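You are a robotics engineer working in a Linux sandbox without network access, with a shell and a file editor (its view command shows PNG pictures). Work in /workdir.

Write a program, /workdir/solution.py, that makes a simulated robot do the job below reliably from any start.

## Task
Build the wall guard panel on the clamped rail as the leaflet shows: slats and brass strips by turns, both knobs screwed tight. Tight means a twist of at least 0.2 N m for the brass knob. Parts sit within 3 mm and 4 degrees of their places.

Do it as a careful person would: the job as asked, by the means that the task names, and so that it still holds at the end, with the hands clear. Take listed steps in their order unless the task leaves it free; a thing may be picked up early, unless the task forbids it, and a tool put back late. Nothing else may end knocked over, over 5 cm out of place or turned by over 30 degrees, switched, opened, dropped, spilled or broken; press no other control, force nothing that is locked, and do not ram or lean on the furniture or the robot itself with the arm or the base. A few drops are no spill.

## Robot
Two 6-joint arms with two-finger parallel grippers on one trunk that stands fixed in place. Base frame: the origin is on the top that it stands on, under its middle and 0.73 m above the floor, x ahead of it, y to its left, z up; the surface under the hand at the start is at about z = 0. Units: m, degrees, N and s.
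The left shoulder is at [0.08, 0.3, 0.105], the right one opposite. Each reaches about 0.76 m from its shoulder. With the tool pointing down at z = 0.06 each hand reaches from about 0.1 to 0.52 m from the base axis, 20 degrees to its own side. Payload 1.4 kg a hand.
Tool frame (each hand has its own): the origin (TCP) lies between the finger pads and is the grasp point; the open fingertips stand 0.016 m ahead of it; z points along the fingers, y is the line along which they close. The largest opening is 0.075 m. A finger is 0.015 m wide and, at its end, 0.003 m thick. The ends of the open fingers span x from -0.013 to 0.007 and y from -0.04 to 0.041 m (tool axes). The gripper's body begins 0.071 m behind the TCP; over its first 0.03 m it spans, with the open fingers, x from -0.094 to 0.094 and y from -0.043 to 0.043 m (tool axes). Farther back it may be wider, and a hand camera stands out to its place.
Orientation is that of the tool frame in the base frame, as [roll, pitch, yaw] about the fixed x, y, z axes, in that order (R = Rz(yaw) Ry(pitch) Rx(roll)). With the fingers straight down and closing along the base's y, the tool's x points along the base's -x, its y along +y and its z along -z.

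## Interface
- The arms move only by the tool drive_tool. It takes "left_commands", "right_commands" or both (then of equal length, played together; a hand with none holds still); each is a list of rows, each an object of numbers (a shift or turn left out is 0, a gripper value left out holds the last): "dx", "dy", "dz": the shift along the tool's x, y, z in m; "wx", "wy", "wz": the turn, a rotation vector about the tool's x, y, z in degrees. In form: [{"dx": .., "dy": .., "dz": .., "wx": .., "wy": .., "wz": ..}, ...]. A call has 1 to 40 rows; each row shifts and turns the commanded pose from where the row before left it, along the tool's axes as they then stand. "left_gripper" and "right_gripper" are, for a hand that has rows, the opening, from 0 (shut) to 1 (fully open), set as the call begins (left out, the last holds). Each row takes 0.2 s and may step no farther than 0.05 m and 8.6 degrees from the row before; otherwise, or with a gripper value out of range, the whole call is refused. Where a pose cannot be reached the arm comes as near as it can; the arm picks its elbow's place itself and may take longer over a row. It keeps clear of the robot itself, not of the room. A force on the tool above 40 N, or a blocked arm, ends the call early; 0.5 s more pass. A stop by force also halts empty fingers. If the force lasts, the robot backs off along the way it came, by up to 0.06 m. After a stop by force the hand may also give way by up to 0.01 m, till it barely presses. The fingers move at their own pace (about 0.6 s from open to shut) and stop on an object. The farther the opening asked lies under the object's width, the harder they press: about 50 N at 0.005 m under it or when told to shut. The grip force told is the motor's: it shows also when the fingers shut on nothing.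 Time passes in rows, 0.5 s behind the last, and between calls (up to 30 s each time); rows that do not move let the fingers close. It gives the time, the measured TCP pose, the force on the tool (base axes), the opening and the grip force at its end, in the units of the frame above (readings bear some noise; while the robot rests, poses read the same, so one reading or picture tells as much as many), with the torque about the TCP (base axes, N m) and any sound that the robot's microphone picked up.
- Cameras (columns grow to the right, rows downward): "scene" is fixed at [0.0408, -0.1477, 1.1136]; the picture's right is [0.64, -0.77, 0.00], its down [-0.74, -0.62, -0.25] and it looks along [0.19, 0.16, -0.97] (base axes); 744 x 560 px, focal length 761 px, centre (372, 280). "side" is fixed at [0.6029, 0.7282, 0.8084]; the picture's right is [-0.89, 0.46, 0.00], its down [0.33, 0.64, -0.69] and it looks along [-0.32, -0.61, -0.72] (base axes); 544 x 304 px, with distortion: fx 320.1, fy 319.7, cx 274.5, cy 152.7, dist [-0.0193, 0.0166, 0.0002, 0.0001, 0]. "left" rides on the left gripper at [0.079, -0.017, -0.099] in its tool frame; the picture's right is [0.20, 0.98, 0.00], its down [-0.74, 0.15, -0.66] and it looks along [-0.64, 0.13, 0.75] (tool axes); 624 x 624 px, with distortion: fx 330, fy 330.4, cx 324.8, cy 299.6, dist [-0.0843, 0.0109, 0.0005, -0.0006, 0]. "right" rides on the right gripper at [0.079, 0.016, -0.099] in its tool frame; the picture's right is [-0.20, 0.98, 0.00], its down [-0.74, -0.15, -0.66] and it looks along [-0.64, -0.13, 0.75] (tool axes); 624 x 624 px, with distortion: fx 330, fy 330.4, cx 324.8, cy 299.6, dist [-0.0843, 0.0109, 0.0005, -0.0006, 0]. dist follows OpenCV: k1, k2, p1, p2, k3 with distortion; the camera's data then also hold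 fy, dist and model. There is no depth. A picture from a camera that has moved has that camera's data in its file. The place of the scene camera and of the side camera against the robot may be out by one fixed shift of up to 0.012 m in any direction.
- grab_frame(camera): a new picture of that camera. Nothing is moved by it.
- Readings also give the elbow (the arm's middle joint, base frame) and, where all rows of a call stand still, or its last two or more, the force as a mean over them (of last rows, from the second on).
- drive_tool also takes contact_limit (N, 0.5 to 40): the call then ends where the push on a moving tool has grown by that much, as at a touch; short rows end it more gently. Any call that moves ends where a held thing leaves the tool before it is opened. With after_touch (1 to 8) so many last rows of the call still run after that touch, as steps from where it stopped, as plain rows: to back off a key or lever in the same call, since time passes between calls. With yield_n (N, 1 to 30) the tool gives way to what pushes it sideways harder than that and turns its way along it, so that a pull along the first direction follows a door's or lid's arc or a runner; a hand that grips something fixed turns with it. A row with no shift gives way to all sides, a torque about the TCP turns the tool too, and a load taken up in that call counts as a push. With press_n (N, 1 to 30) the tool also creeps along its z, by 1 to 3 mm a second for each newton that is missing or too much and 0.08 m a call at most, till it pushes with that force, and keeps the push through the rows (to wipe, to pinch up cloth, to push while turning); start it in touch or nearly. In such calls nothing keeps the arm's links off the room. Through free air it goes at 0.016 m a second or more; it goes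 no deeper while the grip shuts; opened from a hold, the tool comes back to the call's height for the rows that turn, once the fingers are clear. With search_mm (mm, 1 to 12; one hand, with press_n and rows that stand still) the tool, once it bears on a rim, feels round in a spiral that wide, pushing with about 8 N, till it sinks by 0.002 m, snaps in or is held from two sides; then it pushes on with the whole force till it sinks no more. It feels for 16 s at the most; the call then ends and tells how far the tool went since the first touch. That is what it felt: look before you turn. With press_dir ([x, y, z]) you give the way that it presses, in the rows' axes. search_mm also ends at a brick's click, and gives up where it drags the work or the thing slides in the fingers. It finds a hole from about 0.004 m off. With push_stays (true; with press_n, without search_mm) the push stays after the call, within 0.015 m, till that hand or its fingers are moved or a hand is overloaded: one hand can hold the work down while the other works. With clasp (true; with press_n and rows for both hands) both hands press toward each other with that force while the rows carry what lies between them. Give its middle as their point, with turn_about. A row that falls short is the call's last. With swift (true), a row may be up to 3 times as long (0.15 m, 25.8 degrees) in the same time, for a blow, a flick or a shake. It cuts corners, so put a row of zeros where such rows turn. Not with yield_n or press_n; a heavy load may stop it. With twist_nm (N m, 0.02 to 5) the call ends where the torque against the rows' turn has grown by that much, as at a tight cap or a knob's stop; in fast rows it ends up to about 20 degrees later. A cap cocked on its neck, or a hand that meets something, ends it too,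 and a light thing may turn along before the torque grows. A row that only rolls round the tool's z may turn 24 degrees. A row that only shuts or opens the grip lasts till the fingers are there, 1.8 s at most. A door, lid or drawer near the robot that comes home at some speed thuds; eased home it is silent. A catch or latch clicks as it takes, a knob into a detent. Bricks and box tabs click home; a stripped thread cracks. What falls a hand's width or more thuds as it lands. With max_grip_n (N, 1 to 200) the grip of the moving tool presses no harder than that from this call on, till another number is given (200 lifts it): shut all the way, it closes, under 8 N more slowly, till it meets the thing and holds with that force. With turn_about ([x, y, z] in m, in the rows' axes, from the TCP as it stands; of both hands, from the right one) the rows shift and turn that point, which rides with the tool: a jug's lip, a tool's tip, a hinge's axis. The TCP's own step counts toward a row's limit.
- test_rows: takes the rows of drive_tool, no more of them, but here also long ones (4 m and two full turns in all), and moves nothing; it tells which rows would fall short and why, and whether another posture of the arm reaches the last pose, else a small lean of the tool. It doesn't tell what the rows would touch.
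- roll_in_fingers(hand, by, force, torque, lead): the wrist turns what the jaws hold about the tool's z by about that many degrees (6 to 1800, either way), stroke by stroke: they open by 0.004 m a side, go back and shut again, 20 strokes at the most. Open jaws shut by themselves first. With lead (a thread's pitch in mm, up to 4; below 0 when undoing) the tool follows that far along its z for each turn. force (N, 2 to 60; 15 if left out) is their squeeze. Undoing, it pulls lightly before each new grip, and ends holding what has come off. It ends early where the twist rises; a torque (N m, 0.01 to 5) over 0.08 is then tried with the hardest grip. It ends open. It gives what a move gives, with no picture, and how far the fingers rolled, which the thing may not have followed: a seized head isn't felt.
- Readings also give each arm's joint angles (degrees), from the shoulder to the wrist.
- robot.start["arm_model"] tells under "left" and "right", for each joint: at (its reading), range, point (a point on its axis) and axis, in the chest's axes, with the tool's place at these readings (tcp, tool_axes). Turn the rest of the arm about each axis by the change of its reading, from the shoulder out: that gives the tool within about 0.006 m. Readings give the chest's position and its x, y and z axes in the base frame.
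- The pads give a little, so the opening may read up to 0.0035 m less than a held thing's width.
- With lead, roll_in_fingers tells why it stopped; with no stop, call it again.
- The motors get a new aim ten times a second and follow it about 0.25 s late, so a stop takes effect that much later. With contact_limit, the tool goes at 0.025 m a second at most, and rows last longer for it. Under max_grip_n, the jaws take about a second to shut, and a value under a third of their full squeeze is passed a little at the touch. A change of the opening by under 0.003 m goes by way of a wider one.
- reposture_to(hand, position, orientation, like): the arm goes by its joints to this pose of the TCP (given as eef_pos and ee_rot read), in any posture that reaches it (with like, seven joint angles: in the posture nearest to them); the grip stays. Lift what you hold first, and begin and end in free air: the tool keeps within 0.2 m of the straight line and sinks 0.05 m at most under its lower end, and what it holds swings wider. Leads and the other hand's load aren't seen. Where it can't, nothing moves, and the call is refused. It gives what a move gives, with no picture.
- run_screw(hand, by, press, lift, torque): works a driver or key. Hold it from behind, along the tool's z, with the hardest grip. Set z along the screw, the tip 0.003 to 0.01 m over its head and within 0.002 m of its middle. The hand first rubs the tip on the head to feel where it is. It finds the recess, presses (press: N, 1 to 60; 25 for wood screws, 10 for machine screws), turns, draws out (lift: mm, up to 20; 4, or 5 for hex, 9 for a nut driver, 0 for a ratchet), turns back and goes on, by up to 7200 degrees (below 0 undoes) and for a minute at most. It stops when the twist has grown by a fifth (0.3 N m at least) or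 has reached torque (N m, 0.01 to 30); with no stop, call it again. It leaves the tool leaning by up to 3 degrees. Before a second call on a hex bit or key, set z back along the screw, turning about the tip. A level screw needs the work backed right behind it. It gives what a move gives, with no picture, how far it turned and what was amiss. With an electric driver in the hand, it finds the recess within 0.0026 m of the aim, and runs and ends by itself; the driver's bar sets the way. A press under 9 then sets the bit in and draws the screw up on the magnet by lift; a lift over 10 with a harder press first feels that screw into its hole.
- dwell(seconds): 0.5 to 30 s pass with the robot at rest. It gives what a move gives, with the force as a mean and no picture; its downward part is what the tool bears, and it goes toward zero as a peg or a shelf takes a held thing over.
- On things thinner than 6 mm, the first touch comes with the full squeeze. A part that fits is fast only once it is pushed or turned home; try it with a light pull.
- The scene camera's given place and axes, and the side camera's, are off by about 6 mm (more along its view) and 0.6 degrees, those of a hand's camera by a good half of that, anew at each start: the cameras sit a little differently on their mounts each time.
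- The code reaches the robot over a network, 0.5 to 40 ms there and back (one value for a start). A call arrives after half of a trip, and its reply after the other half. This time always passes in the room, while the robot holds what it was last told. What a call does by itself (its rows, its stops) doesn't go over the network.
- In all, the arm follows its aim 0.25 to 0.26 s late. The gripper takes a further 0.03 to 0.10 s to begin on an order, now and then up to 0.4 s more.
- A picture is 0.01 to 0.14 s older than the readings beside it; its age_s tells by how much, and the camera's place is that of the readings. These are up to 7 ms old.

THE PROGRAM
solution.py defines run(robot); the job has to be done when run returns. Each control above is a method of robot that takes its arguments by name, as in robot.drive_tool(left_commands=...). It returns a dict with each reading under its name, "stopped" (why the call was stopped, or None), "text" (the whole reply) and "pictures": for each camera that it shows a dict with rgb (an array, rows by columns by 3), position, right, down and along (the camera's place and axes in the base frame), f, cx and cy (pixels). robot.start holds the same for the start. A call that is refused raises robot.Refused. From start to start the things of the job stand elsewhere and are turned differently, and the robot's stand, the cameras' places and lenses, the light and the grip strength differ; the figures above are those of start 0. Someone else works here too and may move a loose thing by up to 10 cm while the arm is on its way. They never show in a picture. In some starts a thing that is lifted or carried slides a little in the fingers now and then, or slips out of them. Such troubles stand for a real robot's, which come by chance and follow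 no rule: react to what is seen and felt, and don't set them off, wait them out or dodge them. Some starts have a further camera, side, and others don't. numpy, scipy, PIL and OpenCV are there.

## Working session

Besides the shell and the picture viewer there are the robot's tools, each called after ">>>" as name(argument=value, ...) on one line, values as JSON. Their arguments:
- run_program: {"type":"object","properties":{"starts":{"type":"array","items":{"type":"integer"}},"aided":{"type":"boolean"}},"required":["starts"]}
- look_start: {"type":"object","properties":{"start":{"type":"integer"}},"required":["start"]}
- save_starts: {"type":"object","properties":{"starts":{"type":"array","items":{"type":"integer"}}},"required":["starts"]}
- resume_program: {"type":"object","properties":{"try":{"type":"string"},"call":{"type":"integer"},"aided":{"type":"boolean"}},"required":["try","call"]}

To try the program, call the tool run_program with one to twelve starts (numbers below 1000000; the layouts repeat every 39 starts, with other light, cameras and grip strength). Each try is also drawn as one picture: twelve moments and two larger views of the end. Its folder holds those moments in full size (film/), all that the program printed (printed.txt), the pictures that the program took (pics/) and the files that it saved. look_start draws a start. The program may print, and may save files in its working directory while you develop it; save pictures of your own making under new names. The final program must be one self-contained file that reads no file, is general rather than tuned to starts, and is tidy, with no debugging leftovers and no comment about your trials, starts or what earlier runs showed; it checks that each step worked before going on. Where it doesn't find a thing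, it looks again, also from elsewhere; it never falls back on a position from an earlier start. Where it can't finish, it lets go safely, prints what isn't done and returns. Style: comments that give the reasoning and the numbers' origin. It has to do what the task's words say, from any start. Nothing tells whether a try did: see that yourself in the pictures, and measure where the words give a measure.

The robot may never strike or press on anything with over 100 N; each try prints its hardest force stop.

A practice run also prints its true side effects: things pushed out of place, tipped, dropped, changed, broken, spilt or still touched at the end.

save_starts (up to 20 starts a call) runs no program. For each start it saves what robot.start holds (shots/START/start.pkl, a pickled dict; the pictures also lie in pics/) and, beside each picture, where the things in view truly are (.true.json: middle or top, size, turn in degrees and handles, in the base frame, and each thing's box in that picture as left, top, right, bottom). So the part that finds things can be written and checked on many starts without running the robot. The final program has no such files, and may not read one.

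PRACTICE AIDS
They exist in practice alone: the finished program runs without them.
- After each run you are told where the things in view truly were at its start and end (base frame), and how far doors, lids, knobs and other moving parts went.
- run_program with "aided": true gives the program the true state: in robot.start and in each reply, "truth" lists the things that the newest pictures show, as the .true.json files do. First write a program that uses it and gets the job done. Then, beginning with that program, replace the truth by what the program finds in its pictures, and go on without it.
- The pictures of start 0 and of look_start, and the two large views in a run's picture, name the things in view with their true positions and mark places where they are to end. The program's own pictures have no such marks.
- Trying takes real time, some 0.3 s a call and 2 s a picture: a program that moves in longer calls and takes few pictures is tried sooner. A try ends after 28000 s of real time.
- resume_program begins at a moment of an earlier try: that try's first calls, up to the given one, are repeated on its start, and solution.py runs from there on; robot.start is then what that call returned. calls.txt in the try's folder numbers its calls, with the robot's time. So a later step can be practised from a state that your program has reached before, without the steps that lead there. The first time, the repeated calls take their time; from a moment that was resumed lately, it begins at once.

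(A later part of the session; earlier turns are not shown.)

View /workdir/tmp/o0.png

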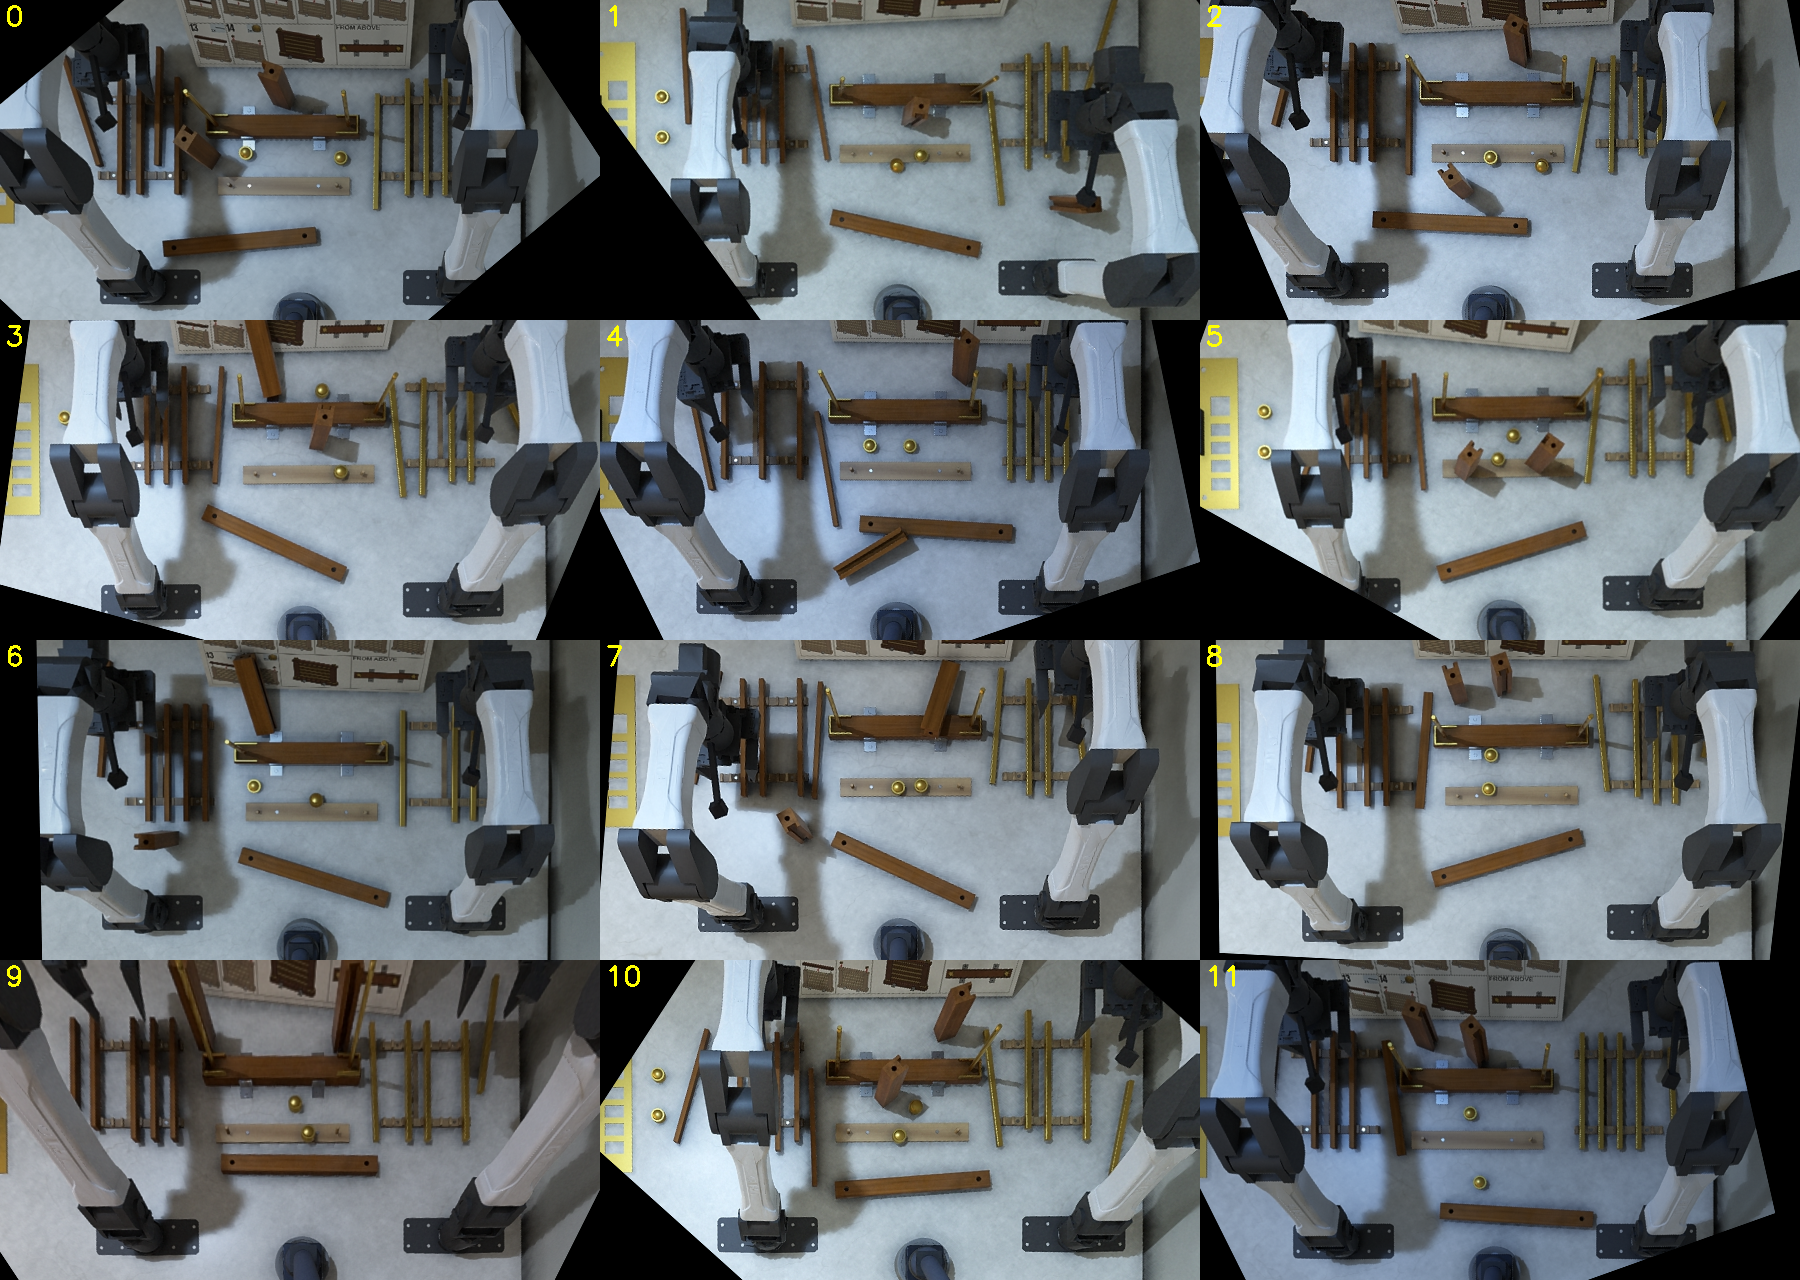

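View /workdir/tmp/o1.png

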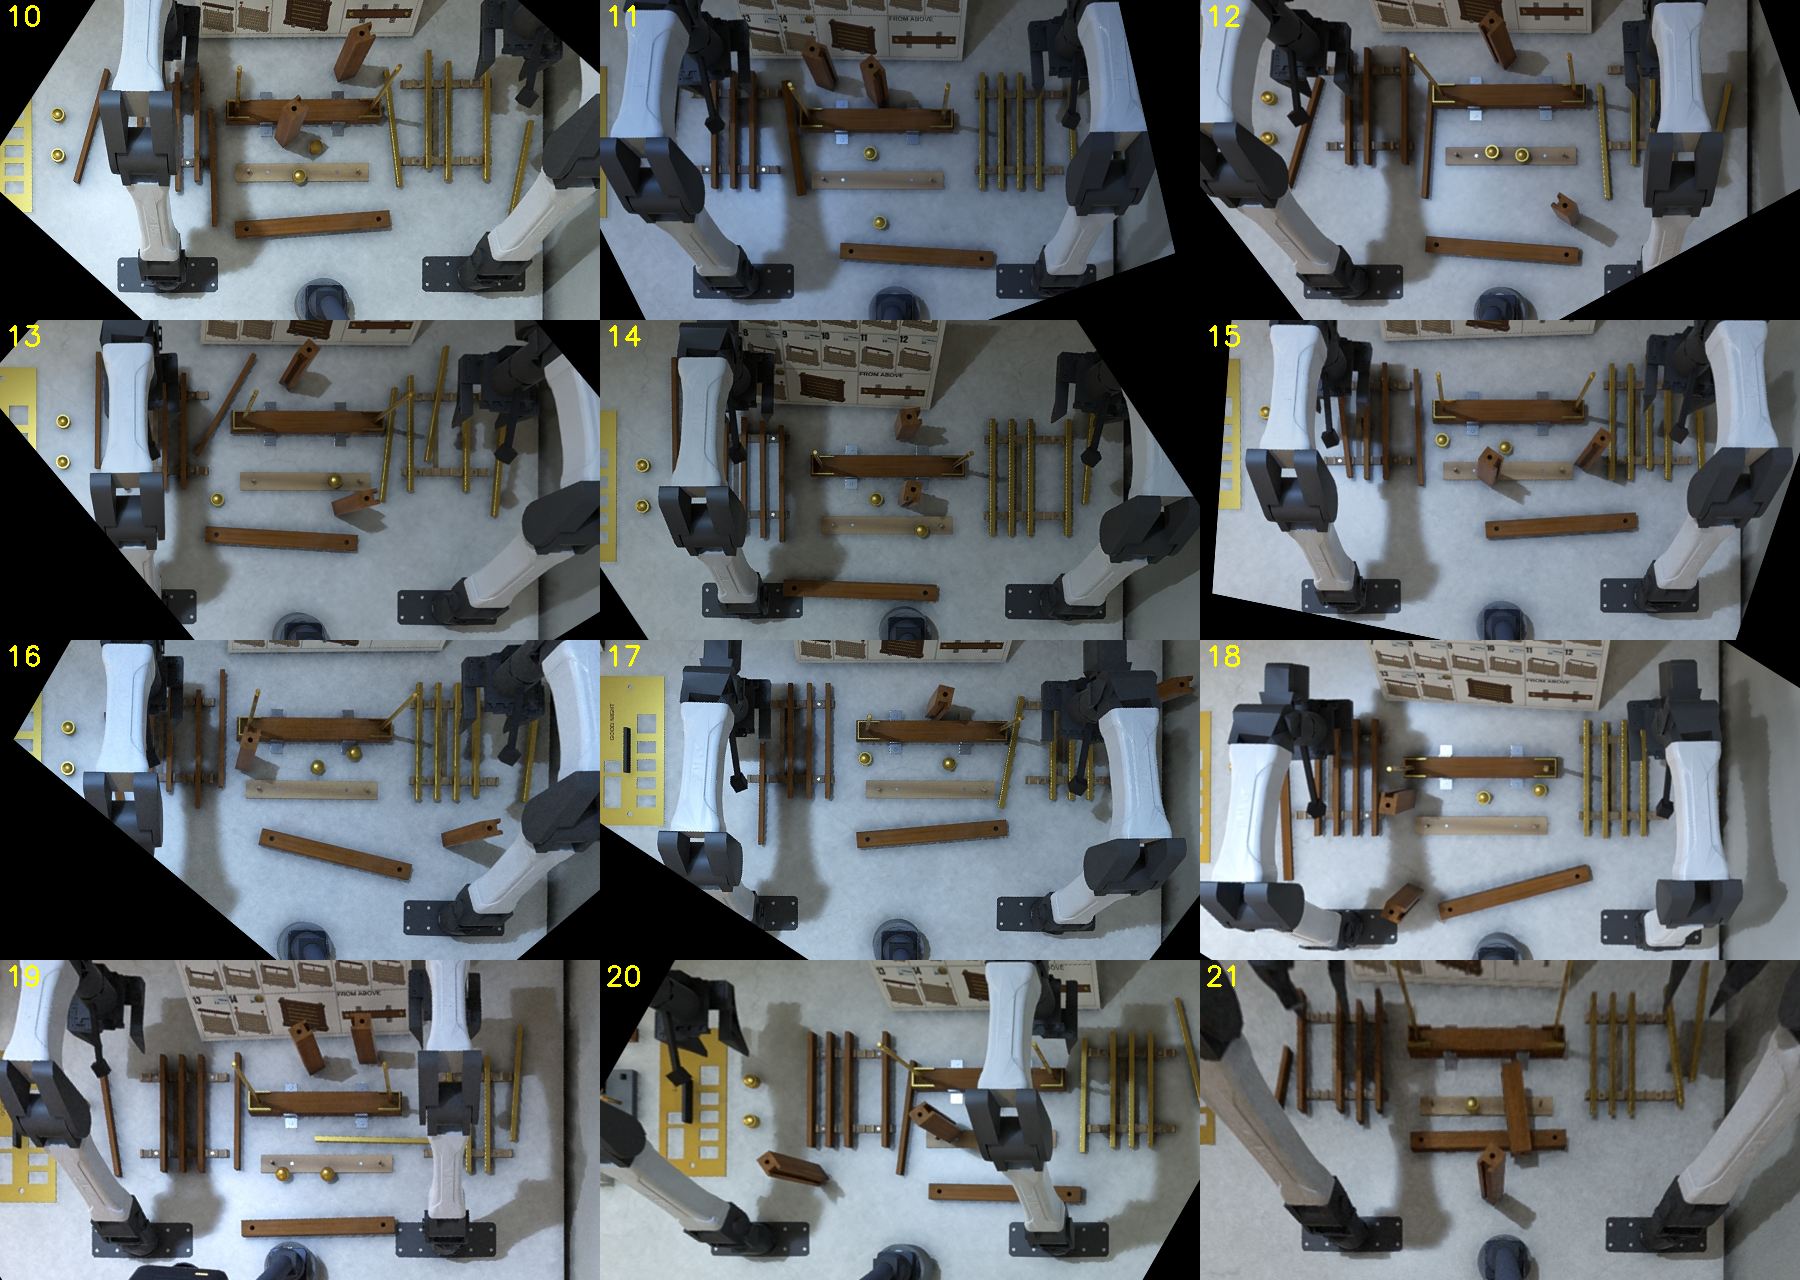

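View /workdir/tmp/o2.png

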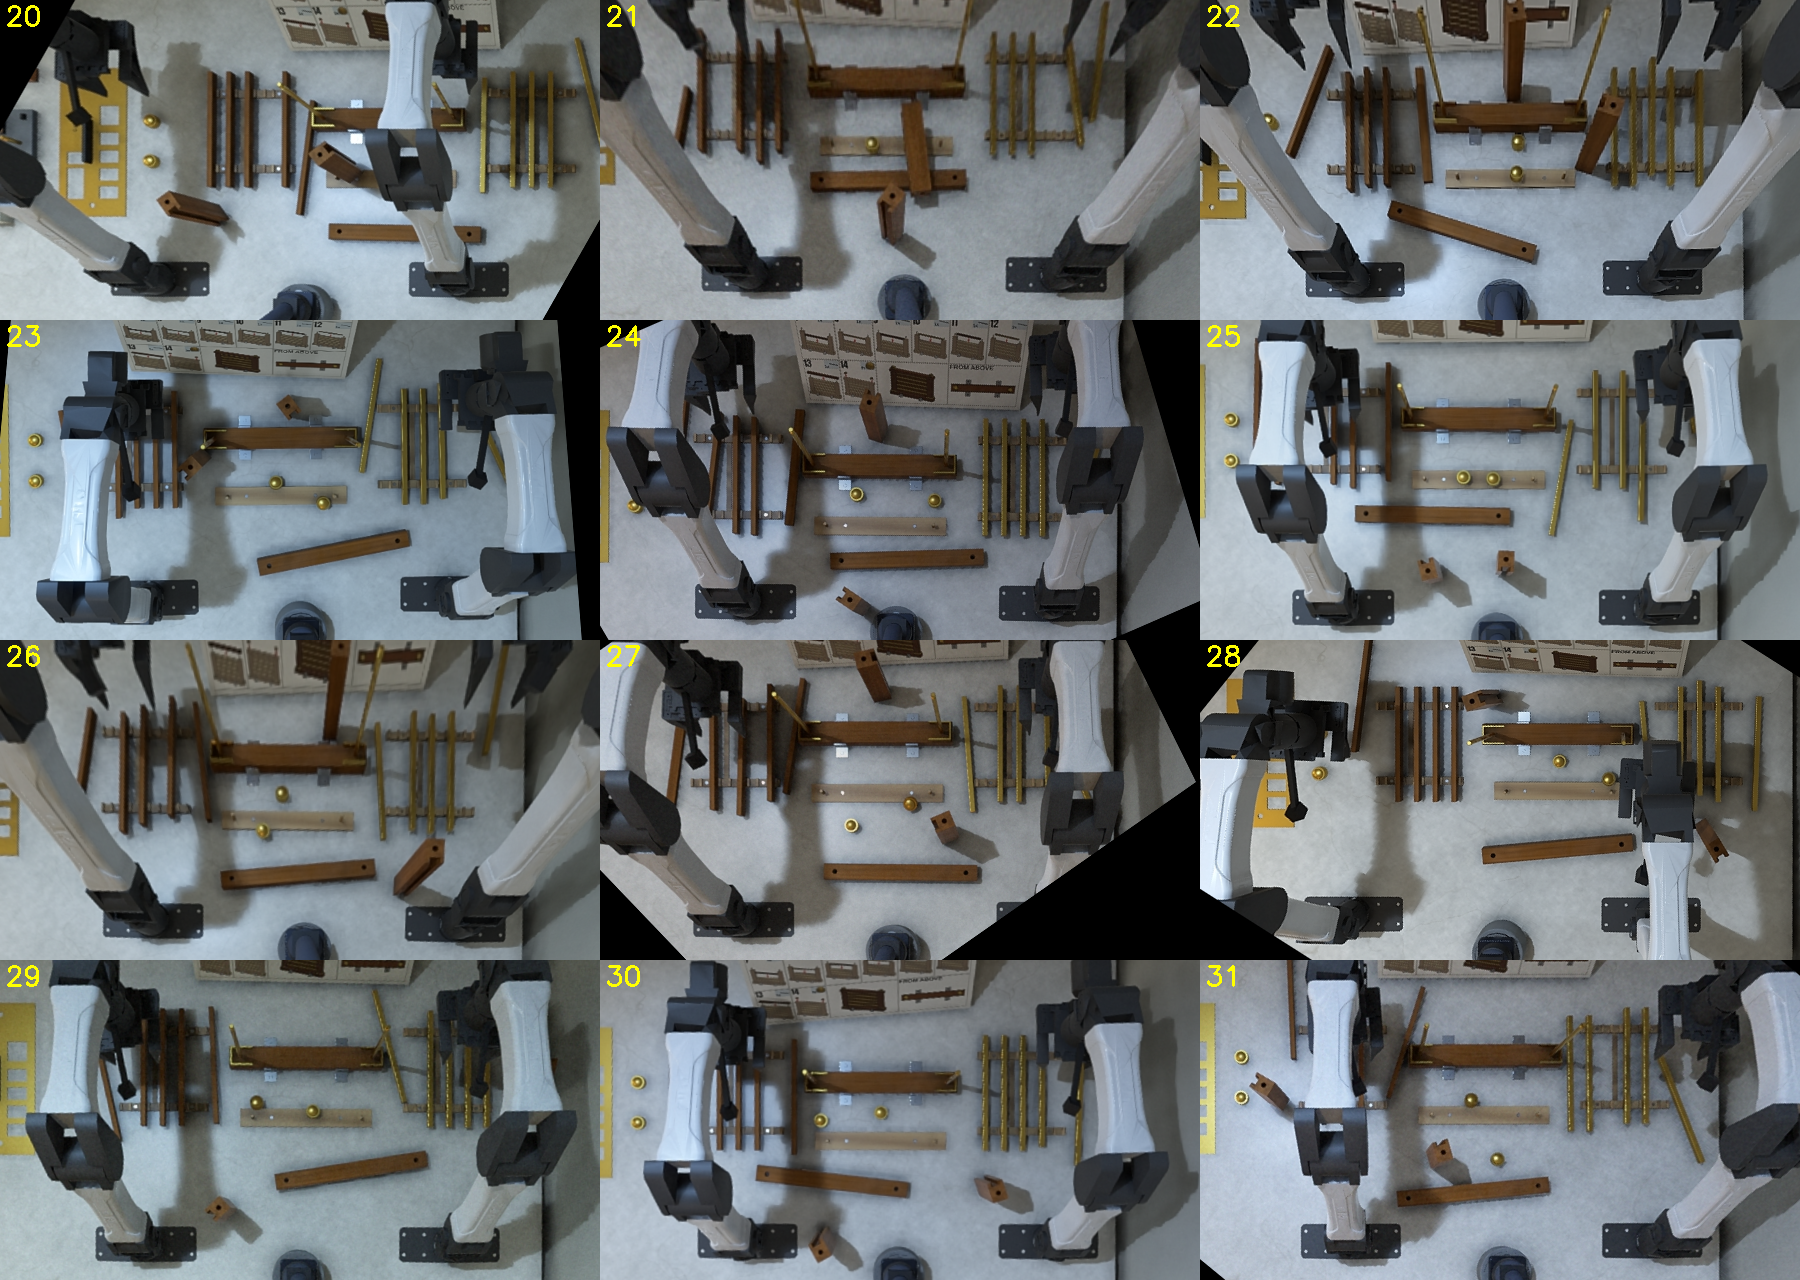

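View /workdir/tmp/o3.png

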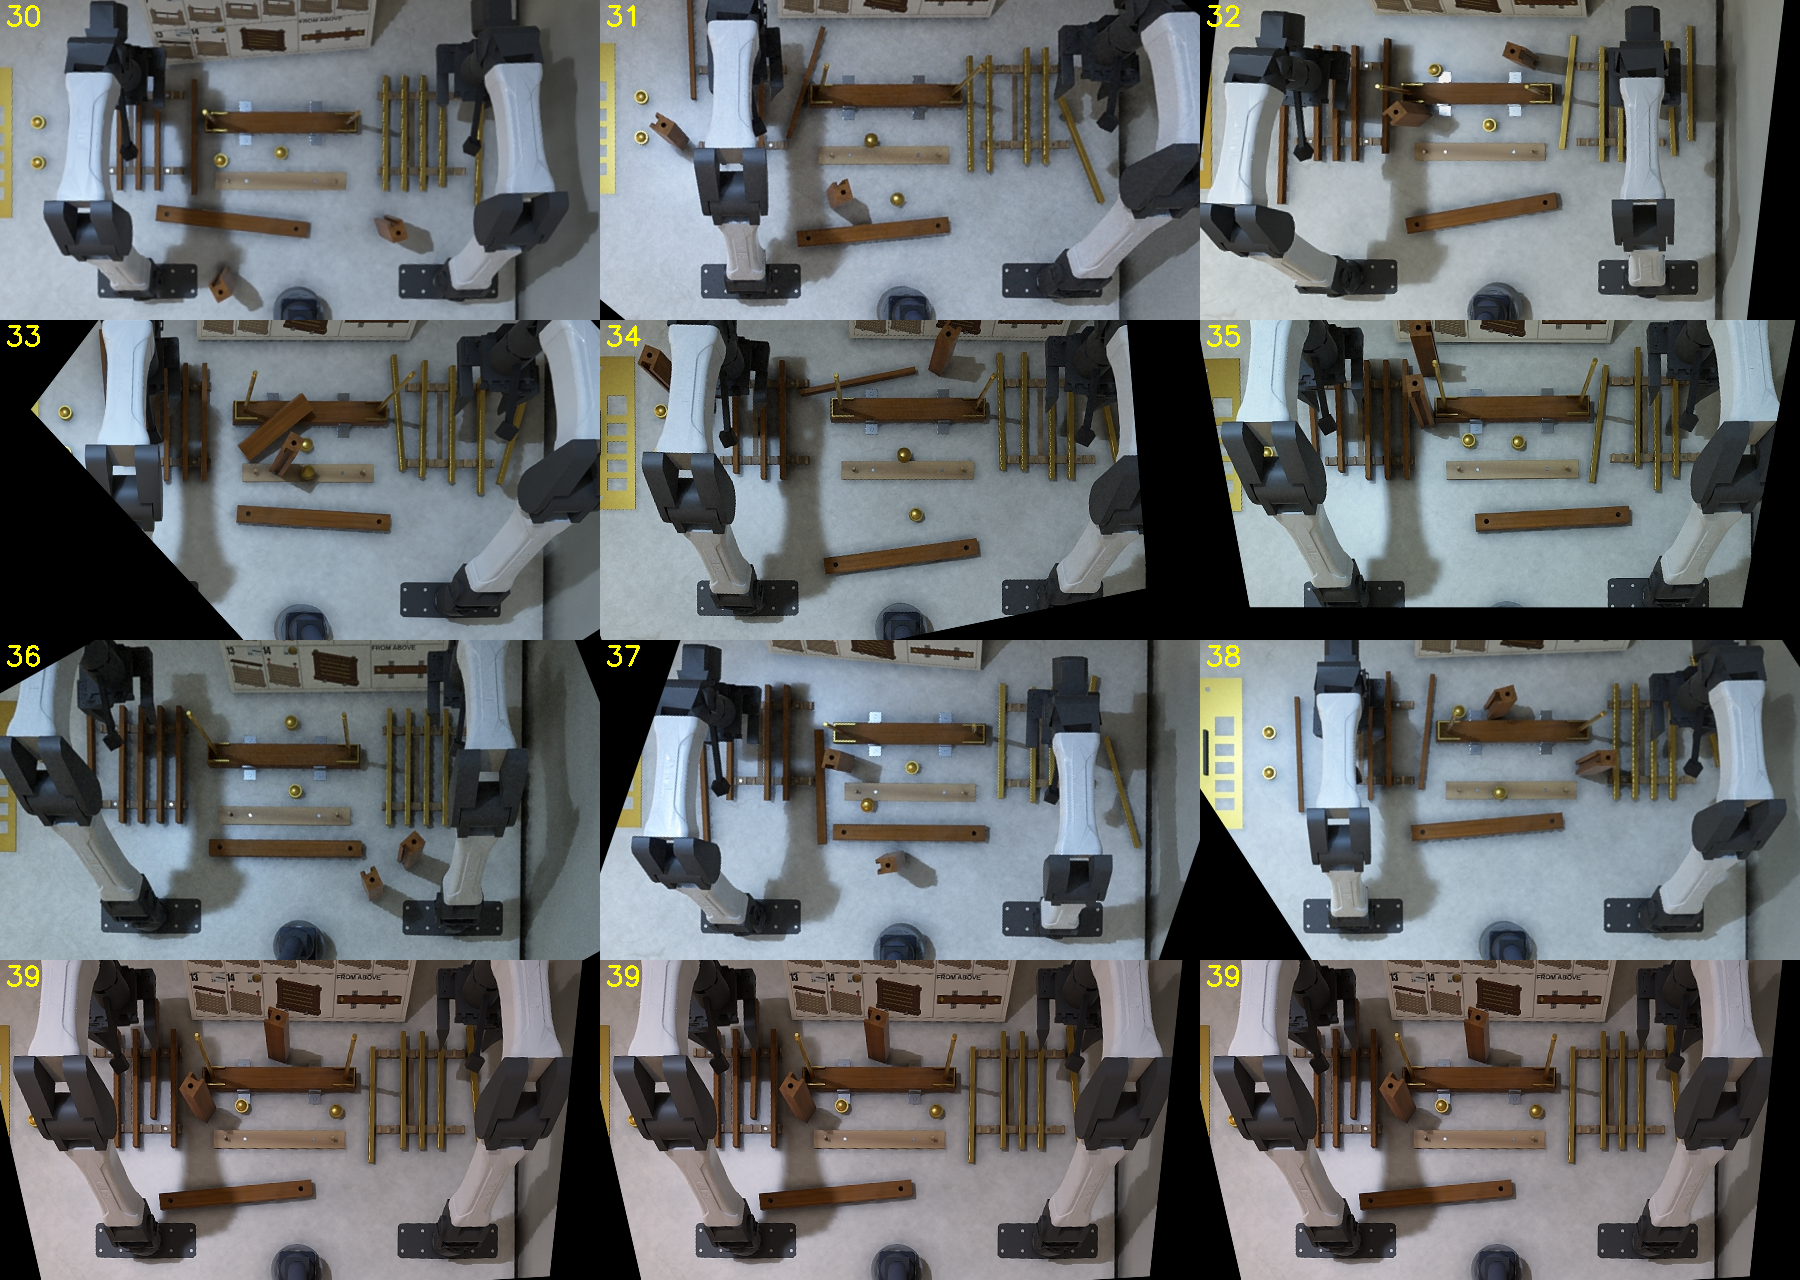

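```bash
cd /workdir; cat > solution.py <<'E'
import numpy as np, time, pickle, os
from scipy.spatial.transform import Rotation as Rot
def run(robot):
    print(os.getcwd(), [a for a in dir(robot) if not a.startswith('_')])
    print(robot.start.keys())
    print(robot.start.get('truth'))
    t=time.time()
    r=robot.drive_tool(left_commands=[{'dz':-0.03}]*4,right_commands=[{'dz':-0.03}]*4)
    print(time.time()-t, r.keys(), r.get('pictures',{}).keys()); print(r['text'])
    t=time.time()
    r=robot.grab_frame(camera='left')
    print(time.time()-t, r.keys(), r.get('pictures',{}).keys()); print(r['text'])
    t=time.time()
    r=robot.dwell(seconds=1)
    print(time.time()-t, r.keys(), r.get('pictures',{}).keys()); print(r['text'])
    t=time.time()
    r=robot.test_rows(left_commands=[{'dy':-0.3},{'dx':-0.3}])
    print(time.time()-t, r.keys(), r.get('pictures',{}).keys()); print(r['text'])
    r=robot.drive_tool(left_commands=[{'dz':0}]*4,left_gripper=0)
    print(r['text'])
    r=robot.grab_frame(camera='scene')
    print(r.get('truth'))
E
```

```text
(no output)
```

>>> run_program(starts=[0], aided=true)

```text
start 0: the program ran to its end; ended at 4 s after 6 calls; force stops 0; side effects: none; picture: runs/003_start0/film.png
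truly, at the start (base frame, m): grooved stile middle [0.315, 0.181, 0.076], turned -32.0 degrees; grooved stile middle [0.43, 0.036, 0.076], turned 71.0 degrees; teak slat middle [0.406, 0.432, 0.009], turned -162.0 degrees; brass strip middle [0.328, -0.148, 0.006], turned -1.0 degrees; teak slat middle [0.355, 0.352, 0.015], turned 0.0 degrees; brass strip middle [0.355, -0.208, 0.012], turned 0.0 degrees; teak slat middle [0.355, 0.315, 0.015], turned 0.0 degrees; brass strip middle [0.355, -0.245, 0.012], turned 0.0 degrees; teak slat middle [0.413, 0.279, 0.015], turned -2.0 degrees; brass strip middle [0.355, -0.282, 0.012], turned 0.0 degrees; teak slat middle [0.355, 0.241, 0.015], turned 0.0 degrees; brass strip middle [0.371, -0.351, 0.005], turned 5.0 degrees; top rail middle [0.148, 0.12, 0.009], turned -85.0 degrees; brass knob middle [0.323, 0.109, 0.012], turned 119.0 degrees; brass knob middle [0.315, -0.077, 0.01], turned -34.0 degrees; plate nut middle [0.375, 0.515, 0.01], turned 90.0 degrees
truly, at the end (base frame, m): grooved stile middle [0.315, 0.181, 0.076], turned -32.0 degrees; grooved stile middle [0.43, 0.036, 0.076], turned 71.0 degrees; teak slat middle [0.406, 0.432, 0.009], turned -162.0 degrees; brass strip middle [0.328, -0.148, 0.006], turned -1.0 degrees; teak slat middle [0.355, 0.352, 0.015], turned 0.0 degrees; brass strip middle [0.355, -0.208, 0.012], turned 0.0 degrees; teak slat middle [0.355, 0.315, 0.015], turned 0.0 degrees; brass strip middle [0.355, -0.245, 0.012], turned 0.0 degrees; teak slat middle [0.413, 0.279, 0.015], turned -2.0 degrees; brass strip middle [0.355, -0.282, 0.012], turned 0.0 degrees; teak slat middle [0.355, 0.241, 0.015], turned 0.0 degrees; brass strip middle [0.371, -0.351, 0.005], turned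 5.0 degrees; top rail middle [0.148, 0.12, 0.009], turned -85.0 degrees; brass knob middle [0.323, 0.109, 0.012], turned 119.0 degrees; brass knob middle [0.315, -0.077, 0.01], turned -34.0 degrees; plate nut middle [0.375, 0.515, 0.01], turned 90.0 degrees
nt angles: [0.4, 27.4, 0.0, 66.6, 87.8, 89.8, 0.4]
right_elbow: [0.201, -0.2991, 0.339]
left joints allow a turn about the tool's z of: [120.0, -120.0]
chest position: [-0.0001, 0.0001, 0.105]
chest axes: [[1.0, 0.0, 0.0], [0.0, 1.0, 0.0], [0.0, 0.0, 1.0]]
[{'name': 'grooved stile', 'centre': [0.315, 0.181, 0.076], 'size': [0.036, 0.028, 0.152], 'yaw': -32.0, 'tilt': 0, 'foot_top_z': [0.0, 0.152]}, {'name': 'grooved stile', 'centre': [0.43, 0.036, 0.076], 'size': [0.036, 0.028, 0.152], 'yaw': 71.0, 'tilt': 0, 'foot_top_z': [0.0, 0.152]}, {'name': 'teak slat', 'centre': [0.406, 0.432, 0.009], 'size': [0.228, 0.01, 0.018], 'yaw': -162.0, 'tilt': 0, 'foot_top_z': [0.0, 0.018]}, {'name': 'brass strip', 'centre': [0.328, -0.148, 0.006], 'size': [0.228, 0.01, 0.012], 'yaw': -1.0, 'tilt': 0, 'foot_top_z': [0.0, 0.012]}, {'name': 'teak slat', 'centre': [0.355, 0.352, 0.015], 'size': [0.228, 0.01, 0.018], 'yaw': 0.0, 'tilt': 0, 'foot_top_z': [0.006, 0.024]}, {'name': 'brass strip', 'centre': [0.355, -0.208, 0.012], 'size': [0.228, 0.01, 0.012], 'yaw': 0.0, 'tilt': 0, 'foot_top_z': [0.006, 0.018]}, {'name': 'teak slat', 'centre': [0.355, 0.315, 0.015], 'size': [0.228, 0.01, 0.018], 'yaw': 0.0, 'tilt': 0, 'foot_top_z': [0.006, 0.024]}, {'name': 'brass strip', 'centre': [0.355, -0.245, 0.012], 'size': [0.228, 0.01, 0.012], 'yaw': 0.0, 'tilt': 0, 'foot_top_z': [0.006, 0.018]}, {'name': 'teak slat', 'centre': [0.413, 0.279, 0.015], 'size': [0.228, 0.01, 0.018], 'yaw': -2.0, 'tilt': 3, 'foot_top_z': [0.0, 0.029]}, {'name': 'brass strip',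 'centre': [0.355, -0.282, 0.012], 'size': [0.228, 0.01, 0.012], 'yaw': 0.0, 'tilt': 0, 'foot_top_z': [0.006, 0.018]}, {'name': 'teak slat', 'centre': [0.355, 0.241, 0.015], 'size': [0.228, 0.01, 0.018], 'yaw': 0.0, 'tilt': 0, 'foot_top_z': [0.006, 0.024]}, {'name': 'brass strip', 'centre': [0.371, -0.351, 0.005], 'size': [0.228, 0.01, 0.012], 'yaw': 5.0, 'tilt': 90, 'foot_top_z': [0.0, 0.01]}, {'name': 'top rail', 'centre': [0.148, 0.12, 0.009], 'size': [0.3, 0.032, 0.018], 'yaw': -85.0, 'tilt': 0, 'foot_top_z': [0.0, 0.018]}, {'name': 'brass knob', 'centre': [0.323, 0.109, 0.012], 'size': [0.027, 0.027, 0.02], 'yaw': 119.0, 'tilt': 9, 'foot_top_z': [-0.001, 0.025]}, {'name': 'brass knob', 'centre': [0.315, -0.077, 0.01], 'size': [0.027, 0.027, 0.02], 'yaw': -34.0, 'tilt': 0, 'foot_top_z': [0.0, 0.02]}, {'name': 'plate nut', 'centre': [0.375, 0.515, 0.01], 'size': [0.027, 0.027, 0.02], 'yaw': 90.0, 'tilt': 0, 'foot_top_z': [0.0, 0.02]}]
```

```bash
cd /workdir; ls -R runs/003_start0; cut -c1-900 runs/003_start0/printed.txt; cat runs/003_start0/calls.txt
```

```text
runs/003_start0:
calls.txt
film
film.png
pics
printed.txt
solution.py

runs/003_start0/film:
00_0s.png
01_0s.png
02_0s.png
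03_4s.png
04_4s.png
05_4s.png
06_4s.png
07_4s.png
08_4s.png
09_4s.png
10_4s.png
11_4s.png

runs/003_start0/pics:
000_left.json
000_left.png
000_right.json
000_right.png
000_scene.json
000_scene.png
000_side.json
000_side.png
002_left.json
002_left.png
006_scene.json
006_scene.png
/workdir/runs/003_start0 ['Refused', 'start']
dict_keys(['stopped', 'text', 'time', 'left_eef_pos', 'left_ee_rot', 'left_wrist_force', 'left_wrist_torque', 'left_grip_width', 'left_grasp_force', 'left_joint angles', 'left_elbow', 'right_eef_pos', 'right_ee_rot', 'right_wrist_force', 'right_wrist_torque', 'right_grip_width', 'right_grasp_force', 'right_joint angles', 'right_elbow', 'chest position', 'chest axes', 'truth', 'pictures', 'arm_model'])
[{'name': 'grooved stile', 'centre': [0.315, 0.181, 0.076], 'size': [0.036, 0.028, 0.152], 'yaw': -32.0, 'tilt': 0, 'foot_top_z': [0.0, 0.152]}, {'name': 'grooved stile', 'centre': [0.43, 0.036, 0.076], 'size': [0.036, 0.028, 0.152], 'yaw': 71.0, 'tilt': 0, 'foot_top_z': [0.0, 0.152]}, {'name': 'teak slat', 'centre': [0.406, 0.432, 0.009], 'size': [0.228, 0.01, 0.018], 'yaw': -162.0, 'tilt': 0, 'foot_top_z': [0.0, 0.018]}, {'name': 'brass strip', 'centre': [0.328, -0.148, 0.006], 'size': [0.228, 0.01, 0.012], 'yaw': -1.0, 'tilt': 0, 'foot_top_z': [0.0, 0.012]}, {'name': 'teak slat', 'centre': [0.355, 0.352, 0.015], 'size': [0.228, 0.01, 0.018], 'yaw': 0.0, 'tilt': 0, 'foot_top_z': [0.006, 0.024]}, {'name': 'brass strip', 'centre': [0.355, -0.208, 0.012], 'size': [0.228, 0.01, 0.012], 'yaw': 0.0, 'tilt': 0, 'foot_top_z': [0.006, 0.018]}, {'name': 'teak slat', 'centre': [0.355, 0.315, 0.01
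0.7926907539367676 dict_keys(['stopped', 'text', 'time', 'left_eef_pos', 'left_ee_rot', 'left_wrist_force', 'left_wrist_torque', 'left_grip_width', 'left_grasp_force', 'left_joint angles', 'left_elbow', 'right_eef_pos', 'right_ee_rot', 'right_wrist_force', 'right_wrist_torque', 'right_grip_width', 'right_grasp_force', 'right_joint angles', 'right_elbow', 'right hand out of reach, approached as far as the arm can', "left joints allow a turn about the tool's z of", "right joints allow a turn about the tool's z of", 'chest position', 'chest axes', 'truth', 'pictures']) dict_keys([])
time: 0.8
left_eef_pos: [0.3982, 0.2969, 0.1385]
left_ee_rot: [-179.6, -0.9, 180.0]
left_wrist_force: [-2.9, -0.2, -0.6]
left_wrist_torque: [0.02, -0.05, 0.01]
left_grip_width: 0.075
left_grasp_force: 0.1
left_joint angles: [0.3, 26.1, 0.0, 69.5, 85.3, 89.6, 0.3]
left_elbow: [0.1958, 0.299, 0.3421]
right_eef_pos: [0.3979, -0.2964, 0.1435]
right_ee_rot: [179.8, -1.8, -180.0]
right_wrist_force: [-3.8, -0.3, -2.1]
right_wrist_torque: [-0.01, -0.02, 0.0]
right_grip_width: 0.075
right_grasp_force: 0.1
right_joint angles: [0.5, 27.2, 0.0, 66.8, 87.7, 89.8, 0.5]
right_elbow: [0.201, -0.2988, 0.3399]
right hand out of reach, approached as far as the arm can: row 1 (row 1: joint 4 at its end (1 is at the shoulder); short by 0.005 m and 0.0 degrees)
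left joints allow a turn about the tool's z of: [120.0, -120.0]
right joints allow a turn about the tool's z of: [120.0, -120.0]
chest position: [-0.0001, 0.0001, 0.105]
chest axes: [[1.0, 0.0, 0.0], [0.0, 1.0, 0.0], [0.0, 0.0, 1.0]]
1.3033430576324463 dict_keys(['stopped', 'text', 'taken', 'truth', 'pictures']) dict_keys(['left'])
taken
0.8365750312805176 dict_keys(['stopped', 'text', 'time', 'left_eef_pos', 'left_ee_rot', 'left_wrist_force', 'left_mean force', 'left_wrist_torque', 'left_grip_width', 'left_grasp_force', 'left_joint angles', 'left_elbow', 'right_eef_pos', 'right_ee_rot', 'right_wrist_force', 'right_mean force', 'right_wrist_torque', 'right_grip_width', 'right_grasp_force', 'right_joint angles', 'right_elbow', 'chest position', 'chest axes', 'truth', 'pictures']) dict_keys([])
time: 2.3
left_eef_pos: [0.3984, 0.2964, 0.139]
left_ee_rot: [-179.6, -0.9, 179.9]
left_wrist_force: [-1.2, 0.3, 0.1]
left_mean force: [-1.1, -0.23, -0.55]
left_wrist_torque: [-0.02, -0.04, 0.02]
left_grip_width: 0.075
left_grasp_force: 0.0
left_joint angles: [0.4, 26.2, 0.0, 69.3, 85.4, 89.6, 0.3]
left_elbow: [0.1958, 0.299, 0.3421]
right_eef_pos: [0.3985, -0.2968, 0.1436]
right_ee_rot: [179.8, -1.8, 179.9]
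right_wrist_force: [-0.3, -0.3, -1.0]
right_mean force: [-1.13, -0.12, -0.41]
right_wrist_torque: [-0.01, 0.0, 0.0]
right_grip_width: 0.075
right_grasp_force: 0.0
right_joint angles: [0.4, 27.4, 0.0, 66.6, 87.8, 89.8, 0.4]
right_elbow: [0.201, -0.2991, 0.339]
chest position: [-0.0001, 0.0001, 0.105]
chest axes: [[1.0, 0.0, 0.0], [0.0, 1.0, 0.0], [0.0, 0.0, 1.0]]
0.1887655258178711 dict_keys(['stopped', 'text', 'left hand would fall short', 'truth', 'pictures']) dict_keys([])
left hand would fall short: row 1, 2 (row 1: joint 4 at its end (1 is at the shoulder); short by 0.17 m and 0.0 degrees; no clear posture reaches the last pose from here)
time: 4.0
left_eef_pos: [0.3981, 0.2961, 0.1383]
left_ee_rot: [-179.6, -1.2, 179.8]
left_wrist_force: [-0.6, 0.6, -0.3]
left_mean force: [-0.44, 0.1, -0.27]
left_wrist_torque: [-0.03, 0.03, -0.01]
left_grip_width: 0.0
left_grasp_force: 26.3
left_joint angles: [0.4, 26.4, 0.0, 69.1, 85.7, 89.6, 0.2]
left_elbow: [0.1981, 0.2991, 0.3411]
right_eef_pos: [0.3985, -0.2968, 0.1436]
right_ee_rot: [179.8, -1.8, 179.9]
right_wrist_force: [-0.6, 0.4, -0.6]
right_mean force: [-1.13, 0.11, -0.6]
right_wrist_torque: [-0.02, 0.0, -0.02]
right_grip_width: 0.075
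right_grasp_force: 0.0
right_joint angles: [0.4, 27.4, 0.0, 66.6, 87.8, 89.8, 0.4]
right_elbow: [0.201, -0.2991, 0.339]
left joints allow a turn about the tool's z of: [120.0, -120.0]
chest position: [-0.0001, 0.0001, 0.105]
chest axes: [[1.0, 0.0, 0.0], [0.0, 1.0, 0.0], [0.0, 0.0, 1.0]]
[{'name': 'grooved stile', 'centre': [0.315, 0.181, 0.076], 'size': [0.036, 0.028, 0.152], 'yaw': -32.0, 'tilt': 0, 'foot_top_z': [0.0, 0.152]}, {'name': 'grooved stile', 'centre': [0.43, 0.036, 0.076], 'size': [0.036, 0.028, 0.152], 'yaw': 71.0, 'tilt': 0, 'foot_top_z': [0.0, 0.152]}, {'name': 'teak slat', 'centre': [0.406, 0.432, 0.009], 'size': [0.228, 0.01, 0.018], 'yaw': -162.0, 'tilt': 0, 'foot_top_z': [0.0, 0.018]}, {'name': 'brass strip', 'centre': [0.328, -0.148, 0.006], 'size': [0.228, 0.01, 0.012], 'yaw': -1.0, 'tilt': 0, 'foot_top_z': [0.0, 0.012]}, {'name': 'teak slat', 'centre': [0.355, 0.352, 0.015], 'size': [0.228, 0.01, 0.018], 'yaw': 0.0, 'tilt': 0, 'foot_top_z': [0.006, 0.024]}, {'name': 'brass strip', 'centre': [0.355, -0.208, 0.012], 'size': [0.228, 0.01, 0.012], 'yaw': 0.0, 'tilt': 0, 'foot_top_z': [0.006, 0.018]}, {'name': 'teak slat', 'centre': [0.355, 0.315, 0.01
1 0.8 s drive_tool
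2 0.8 s grab_frame
3 2.3 s dwell
4 2.3 s test_rows
5 4.0 s drive_tool
6 4.0 s grab_frame
```

View /workdir/runs/003_start0/film.png

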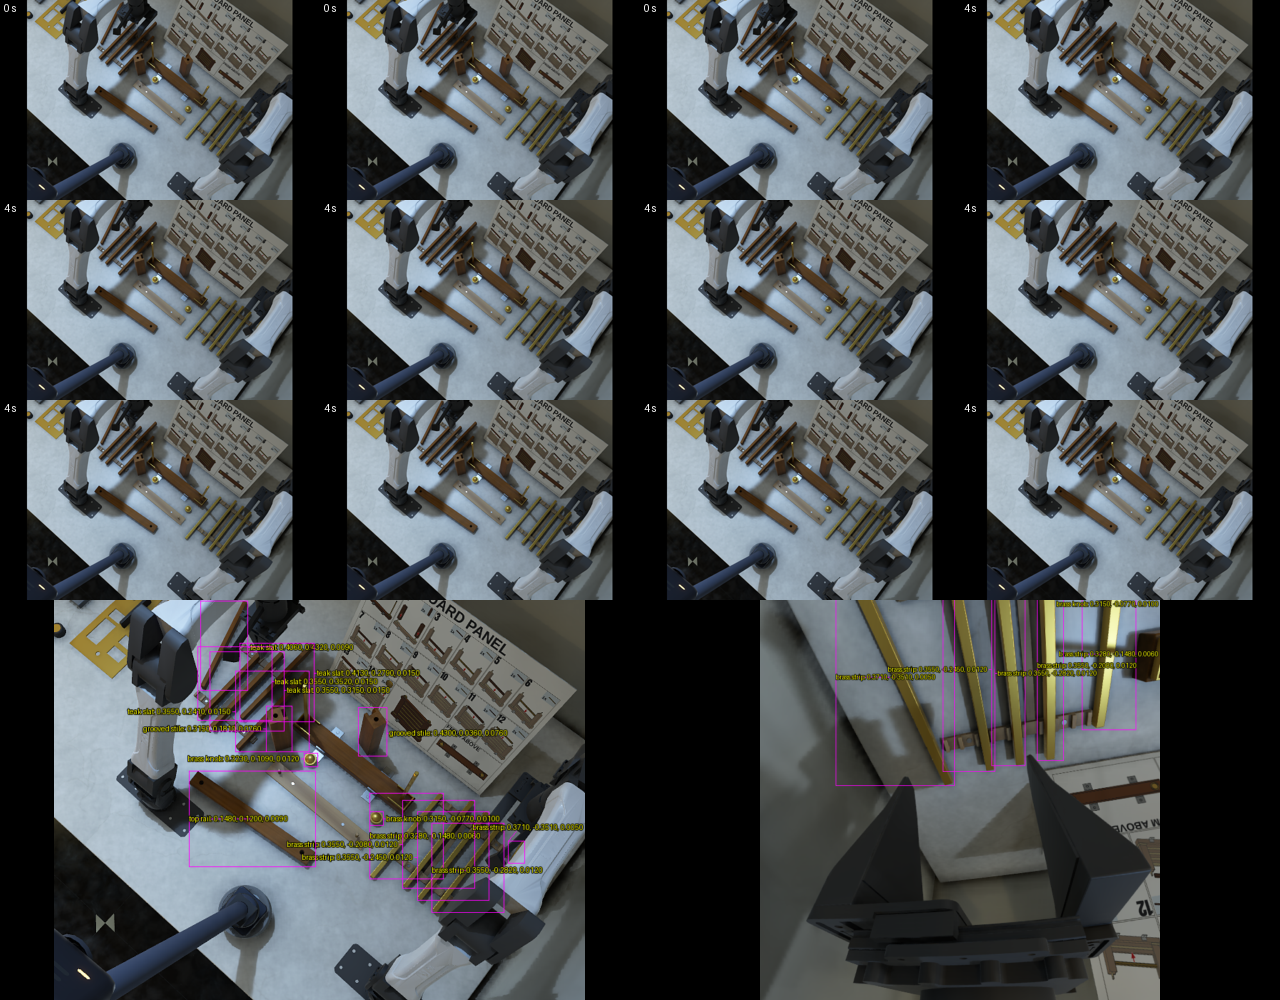

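```bash
cd /workdir; mkdir -p dev; cat > dev/kin.py <<'E'
import numpy as np, pickle
from scipy.spatial.transform import Rotation as Rot
def rotv(v): return Rot.from_rotvec(v).as_matrix()
def logR(R): return Rot.from_matrix(R).as_rotvec()
def pose(R,p):
    T=np.eye(4);T[:3,:3]=R;T[:3,3]=p;return T
def inv(T): return pose(T[:3,:3].T,-T[:3,:3].T@T[:3,3])
def axrot(a,t):
    K=np.array([[0,-a[2],a[1]],[a[2],0,-a[0]],[-a[1],a[0],0]])
    return np.eye(3)+np.sin(t)*K+(1-np.cos(t))*K@K
class Chain:
    def __init__(s,start,side):
        m=start['arm_model'][side]; k=[0,1,3,4,5,6]
        c=np.array(start['chest position'])
        s.q0=np.radians(np.array(m['at'])[k]); s.lim=np.radians(np.array(m['range'])[k])
        s.pt=np.array(m['point'])[k]+c; a=np.array(m['axis'])[k]; s.ax=a/np.linalg.norm(a,axis=1)[:,None]
        U,_,V=np.linalg.svd(np.array(m['tool_axes']).T)
        s.T0=pose(U@V,np.array(m['tcp'])+c)
    def fk(s,q,full=False):
        R=np.eye(3);p=np.zeros(3);A=[];P=[]
        for i in range(6):
            A.append(R@s.ax[i]);P.append(R@s.pt[i]+p)
            Ri=axrot(s.ax[i],q[i]-s.q0[i]); p=p+R@(s.pt[i]-Ri@s.pt[i]); R=R@Ri
        T=pose(R,p)@s.T0
        return (T,np.array(A),np.array(P)) if full else T
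    def ik(s,T,q=None,it=40):
        q=s.q0.copy() if q is None else q.copy()
        for _ in range(it):
            F,A,P=s.fk(q,True)
            e=np.r_[T[:3,3]-F[:3,3],0.2*logR(T[:3,:3]@F[:3,:3].T)]
            if np.abs(e).max()<1e-6: return q
            J=np.vstack([np.cross(A,F[:3,3]-P).T,0.2*A.T])
            d=np.linalg.solve(J.T@J+1e-5*np.eye(6),J.T@e)
            q=q+d*min(1,0.5/np.abs(d).max())
        return None
    def margin(s,q): return np.degrees(np.minimum(q-s.lim[:,0],s.lim[:,1]-q))
def toolR(az,tilt,roll=0):
    """fingers lean tilt deg from straight down toward azimuth az"""
    return Rot.from_euler('ZYZ',[az,180-tilt,roll],degrees=True).as_matrix()
if __name__=='__main__':
    np.set_printoptions(precision=1,suppress=True,linewidth=150)
    st=pickle.load(open('/workdir/shots/0/start.pkl','rb'))
    L=Chain(st,'left'); print(toolR(0,0))
    print('slat')
    for x in (0.315,0.365,0.415):
      for y in (0.04,0,-0.04,-0.1):
        out=[]
        for z in (0.035,0.08,0.13,0.195):
            best=None
            for t in range(0,70):
                q=L.ik(pose(toolR(-90,t),[x,y,z]))
                if q is not None and L.margin(q).min()>3: best=t;break
            out.append(best)
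        print(x,y,out,None if q is None else np.degrees(q))
    print('knob')
    for x in (0.315,0.365,0.415):
      for y in (0.18,0.13,0.08,-0.03):
        az=np.degrees(np.arctan2(y-0.3,x-0.06))
        for t in range(0,70):
            q=L.ik(pose(toolR(az,t),[x,y,0.21]))
            if q is not None and L.margin(q).min()>1: break
        print(x,y,t,np.degrees(q))
E
python3 dev/kin.py
```

```text
[[-1.  0.  0.]
 [ 0.  1.  0.]
 [-0.  0. -1.]]
slat
0.315 0.04 [0, 0, 0, 16] [ 45.2  19.9  63.8  84.8  78.8 -43.7]
0.315 0 [0, 0, 4, 19] [ 48.4  25.1  56.8  83.7  77.5 -40. ]
0.315 -0.04 [0, 0, 9, 22] [ 51.3  31.2  47.9  83.4  76.5 -36.6]
0.315 -0.1 [4, 9, 17, 28] [ 54.7  41.5  31.9  83.2  74.3 -32. ]
0.365 0.04 [0, 0, 5, 22] [ 38.   26.   55.5  84.5  72.8 -49.9]
0.365 0 [0, 0, 10, 24] [ 41.8  31.9  46.8  84.7  72.4 -45.6]
0.365 -0.04 [0, 6, 15, 28] [ 44.6  36.9  39.6  83.1  70.5 -41.8]
0.365 -0.1 [10, 16, 23, 35] [ 48.2  45.4  26.8  80.2  67.5 -36.3]
0.415 0.04 [0, 1, 13, 30] [ 31.2  33.4  45.4  84.6  64.7 -55. ]
0.415 0 [0, 7, 18, 32] [ 35.1  39.1  36.5  84.7  64.3 -50.4]
0.415 -0.04 [7, 14, 23, 36] [ 38.1  44.   29.3  82.6  62.4 -45.9]
0.415 -0.1 [20, 25, 33, 44] [ 41.7  48.6  24.7  74.   58.8 -38.9]
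knob
0.315 0.18 10 [25.2  5.8 77.9 86.3 90.   0. ]
0.315 0.13 11 [33.7 10.5 72.4 86.1 90.   0. ]
0.315 0.08 12 [40.8 17.  64.2 86.8 90.   0. ]
0.315 -0.03 19 [52.3 32.1 42.5 86.4 90.   0. ]
0.365 0.18 12 [21.5 14.7 67.3 86.1 90.   0. ]
0.365 0.13 13 [29.1 19.1 61.4 86.5 90.   0. ]
0.365 0.08 15 [35.8 24.3 54.2 86.5 90.   0. ]
0.365 -0.03 23 [47.3 38.4 32.6 86.  90.   0. ]
0.415 0.18 15 [18.7 23.9 54.8 86.4 90.   0. ]
0.415 0.13 17 [25.6 27.  50.3 85.7 90.   0. ]
0.415 0.08 19 [31.8 32.3 42.1 86.5 90.   0. ]
0.415 -0.03 29 [42.9 42.4 27.2 81.4 90.   0. ]
```

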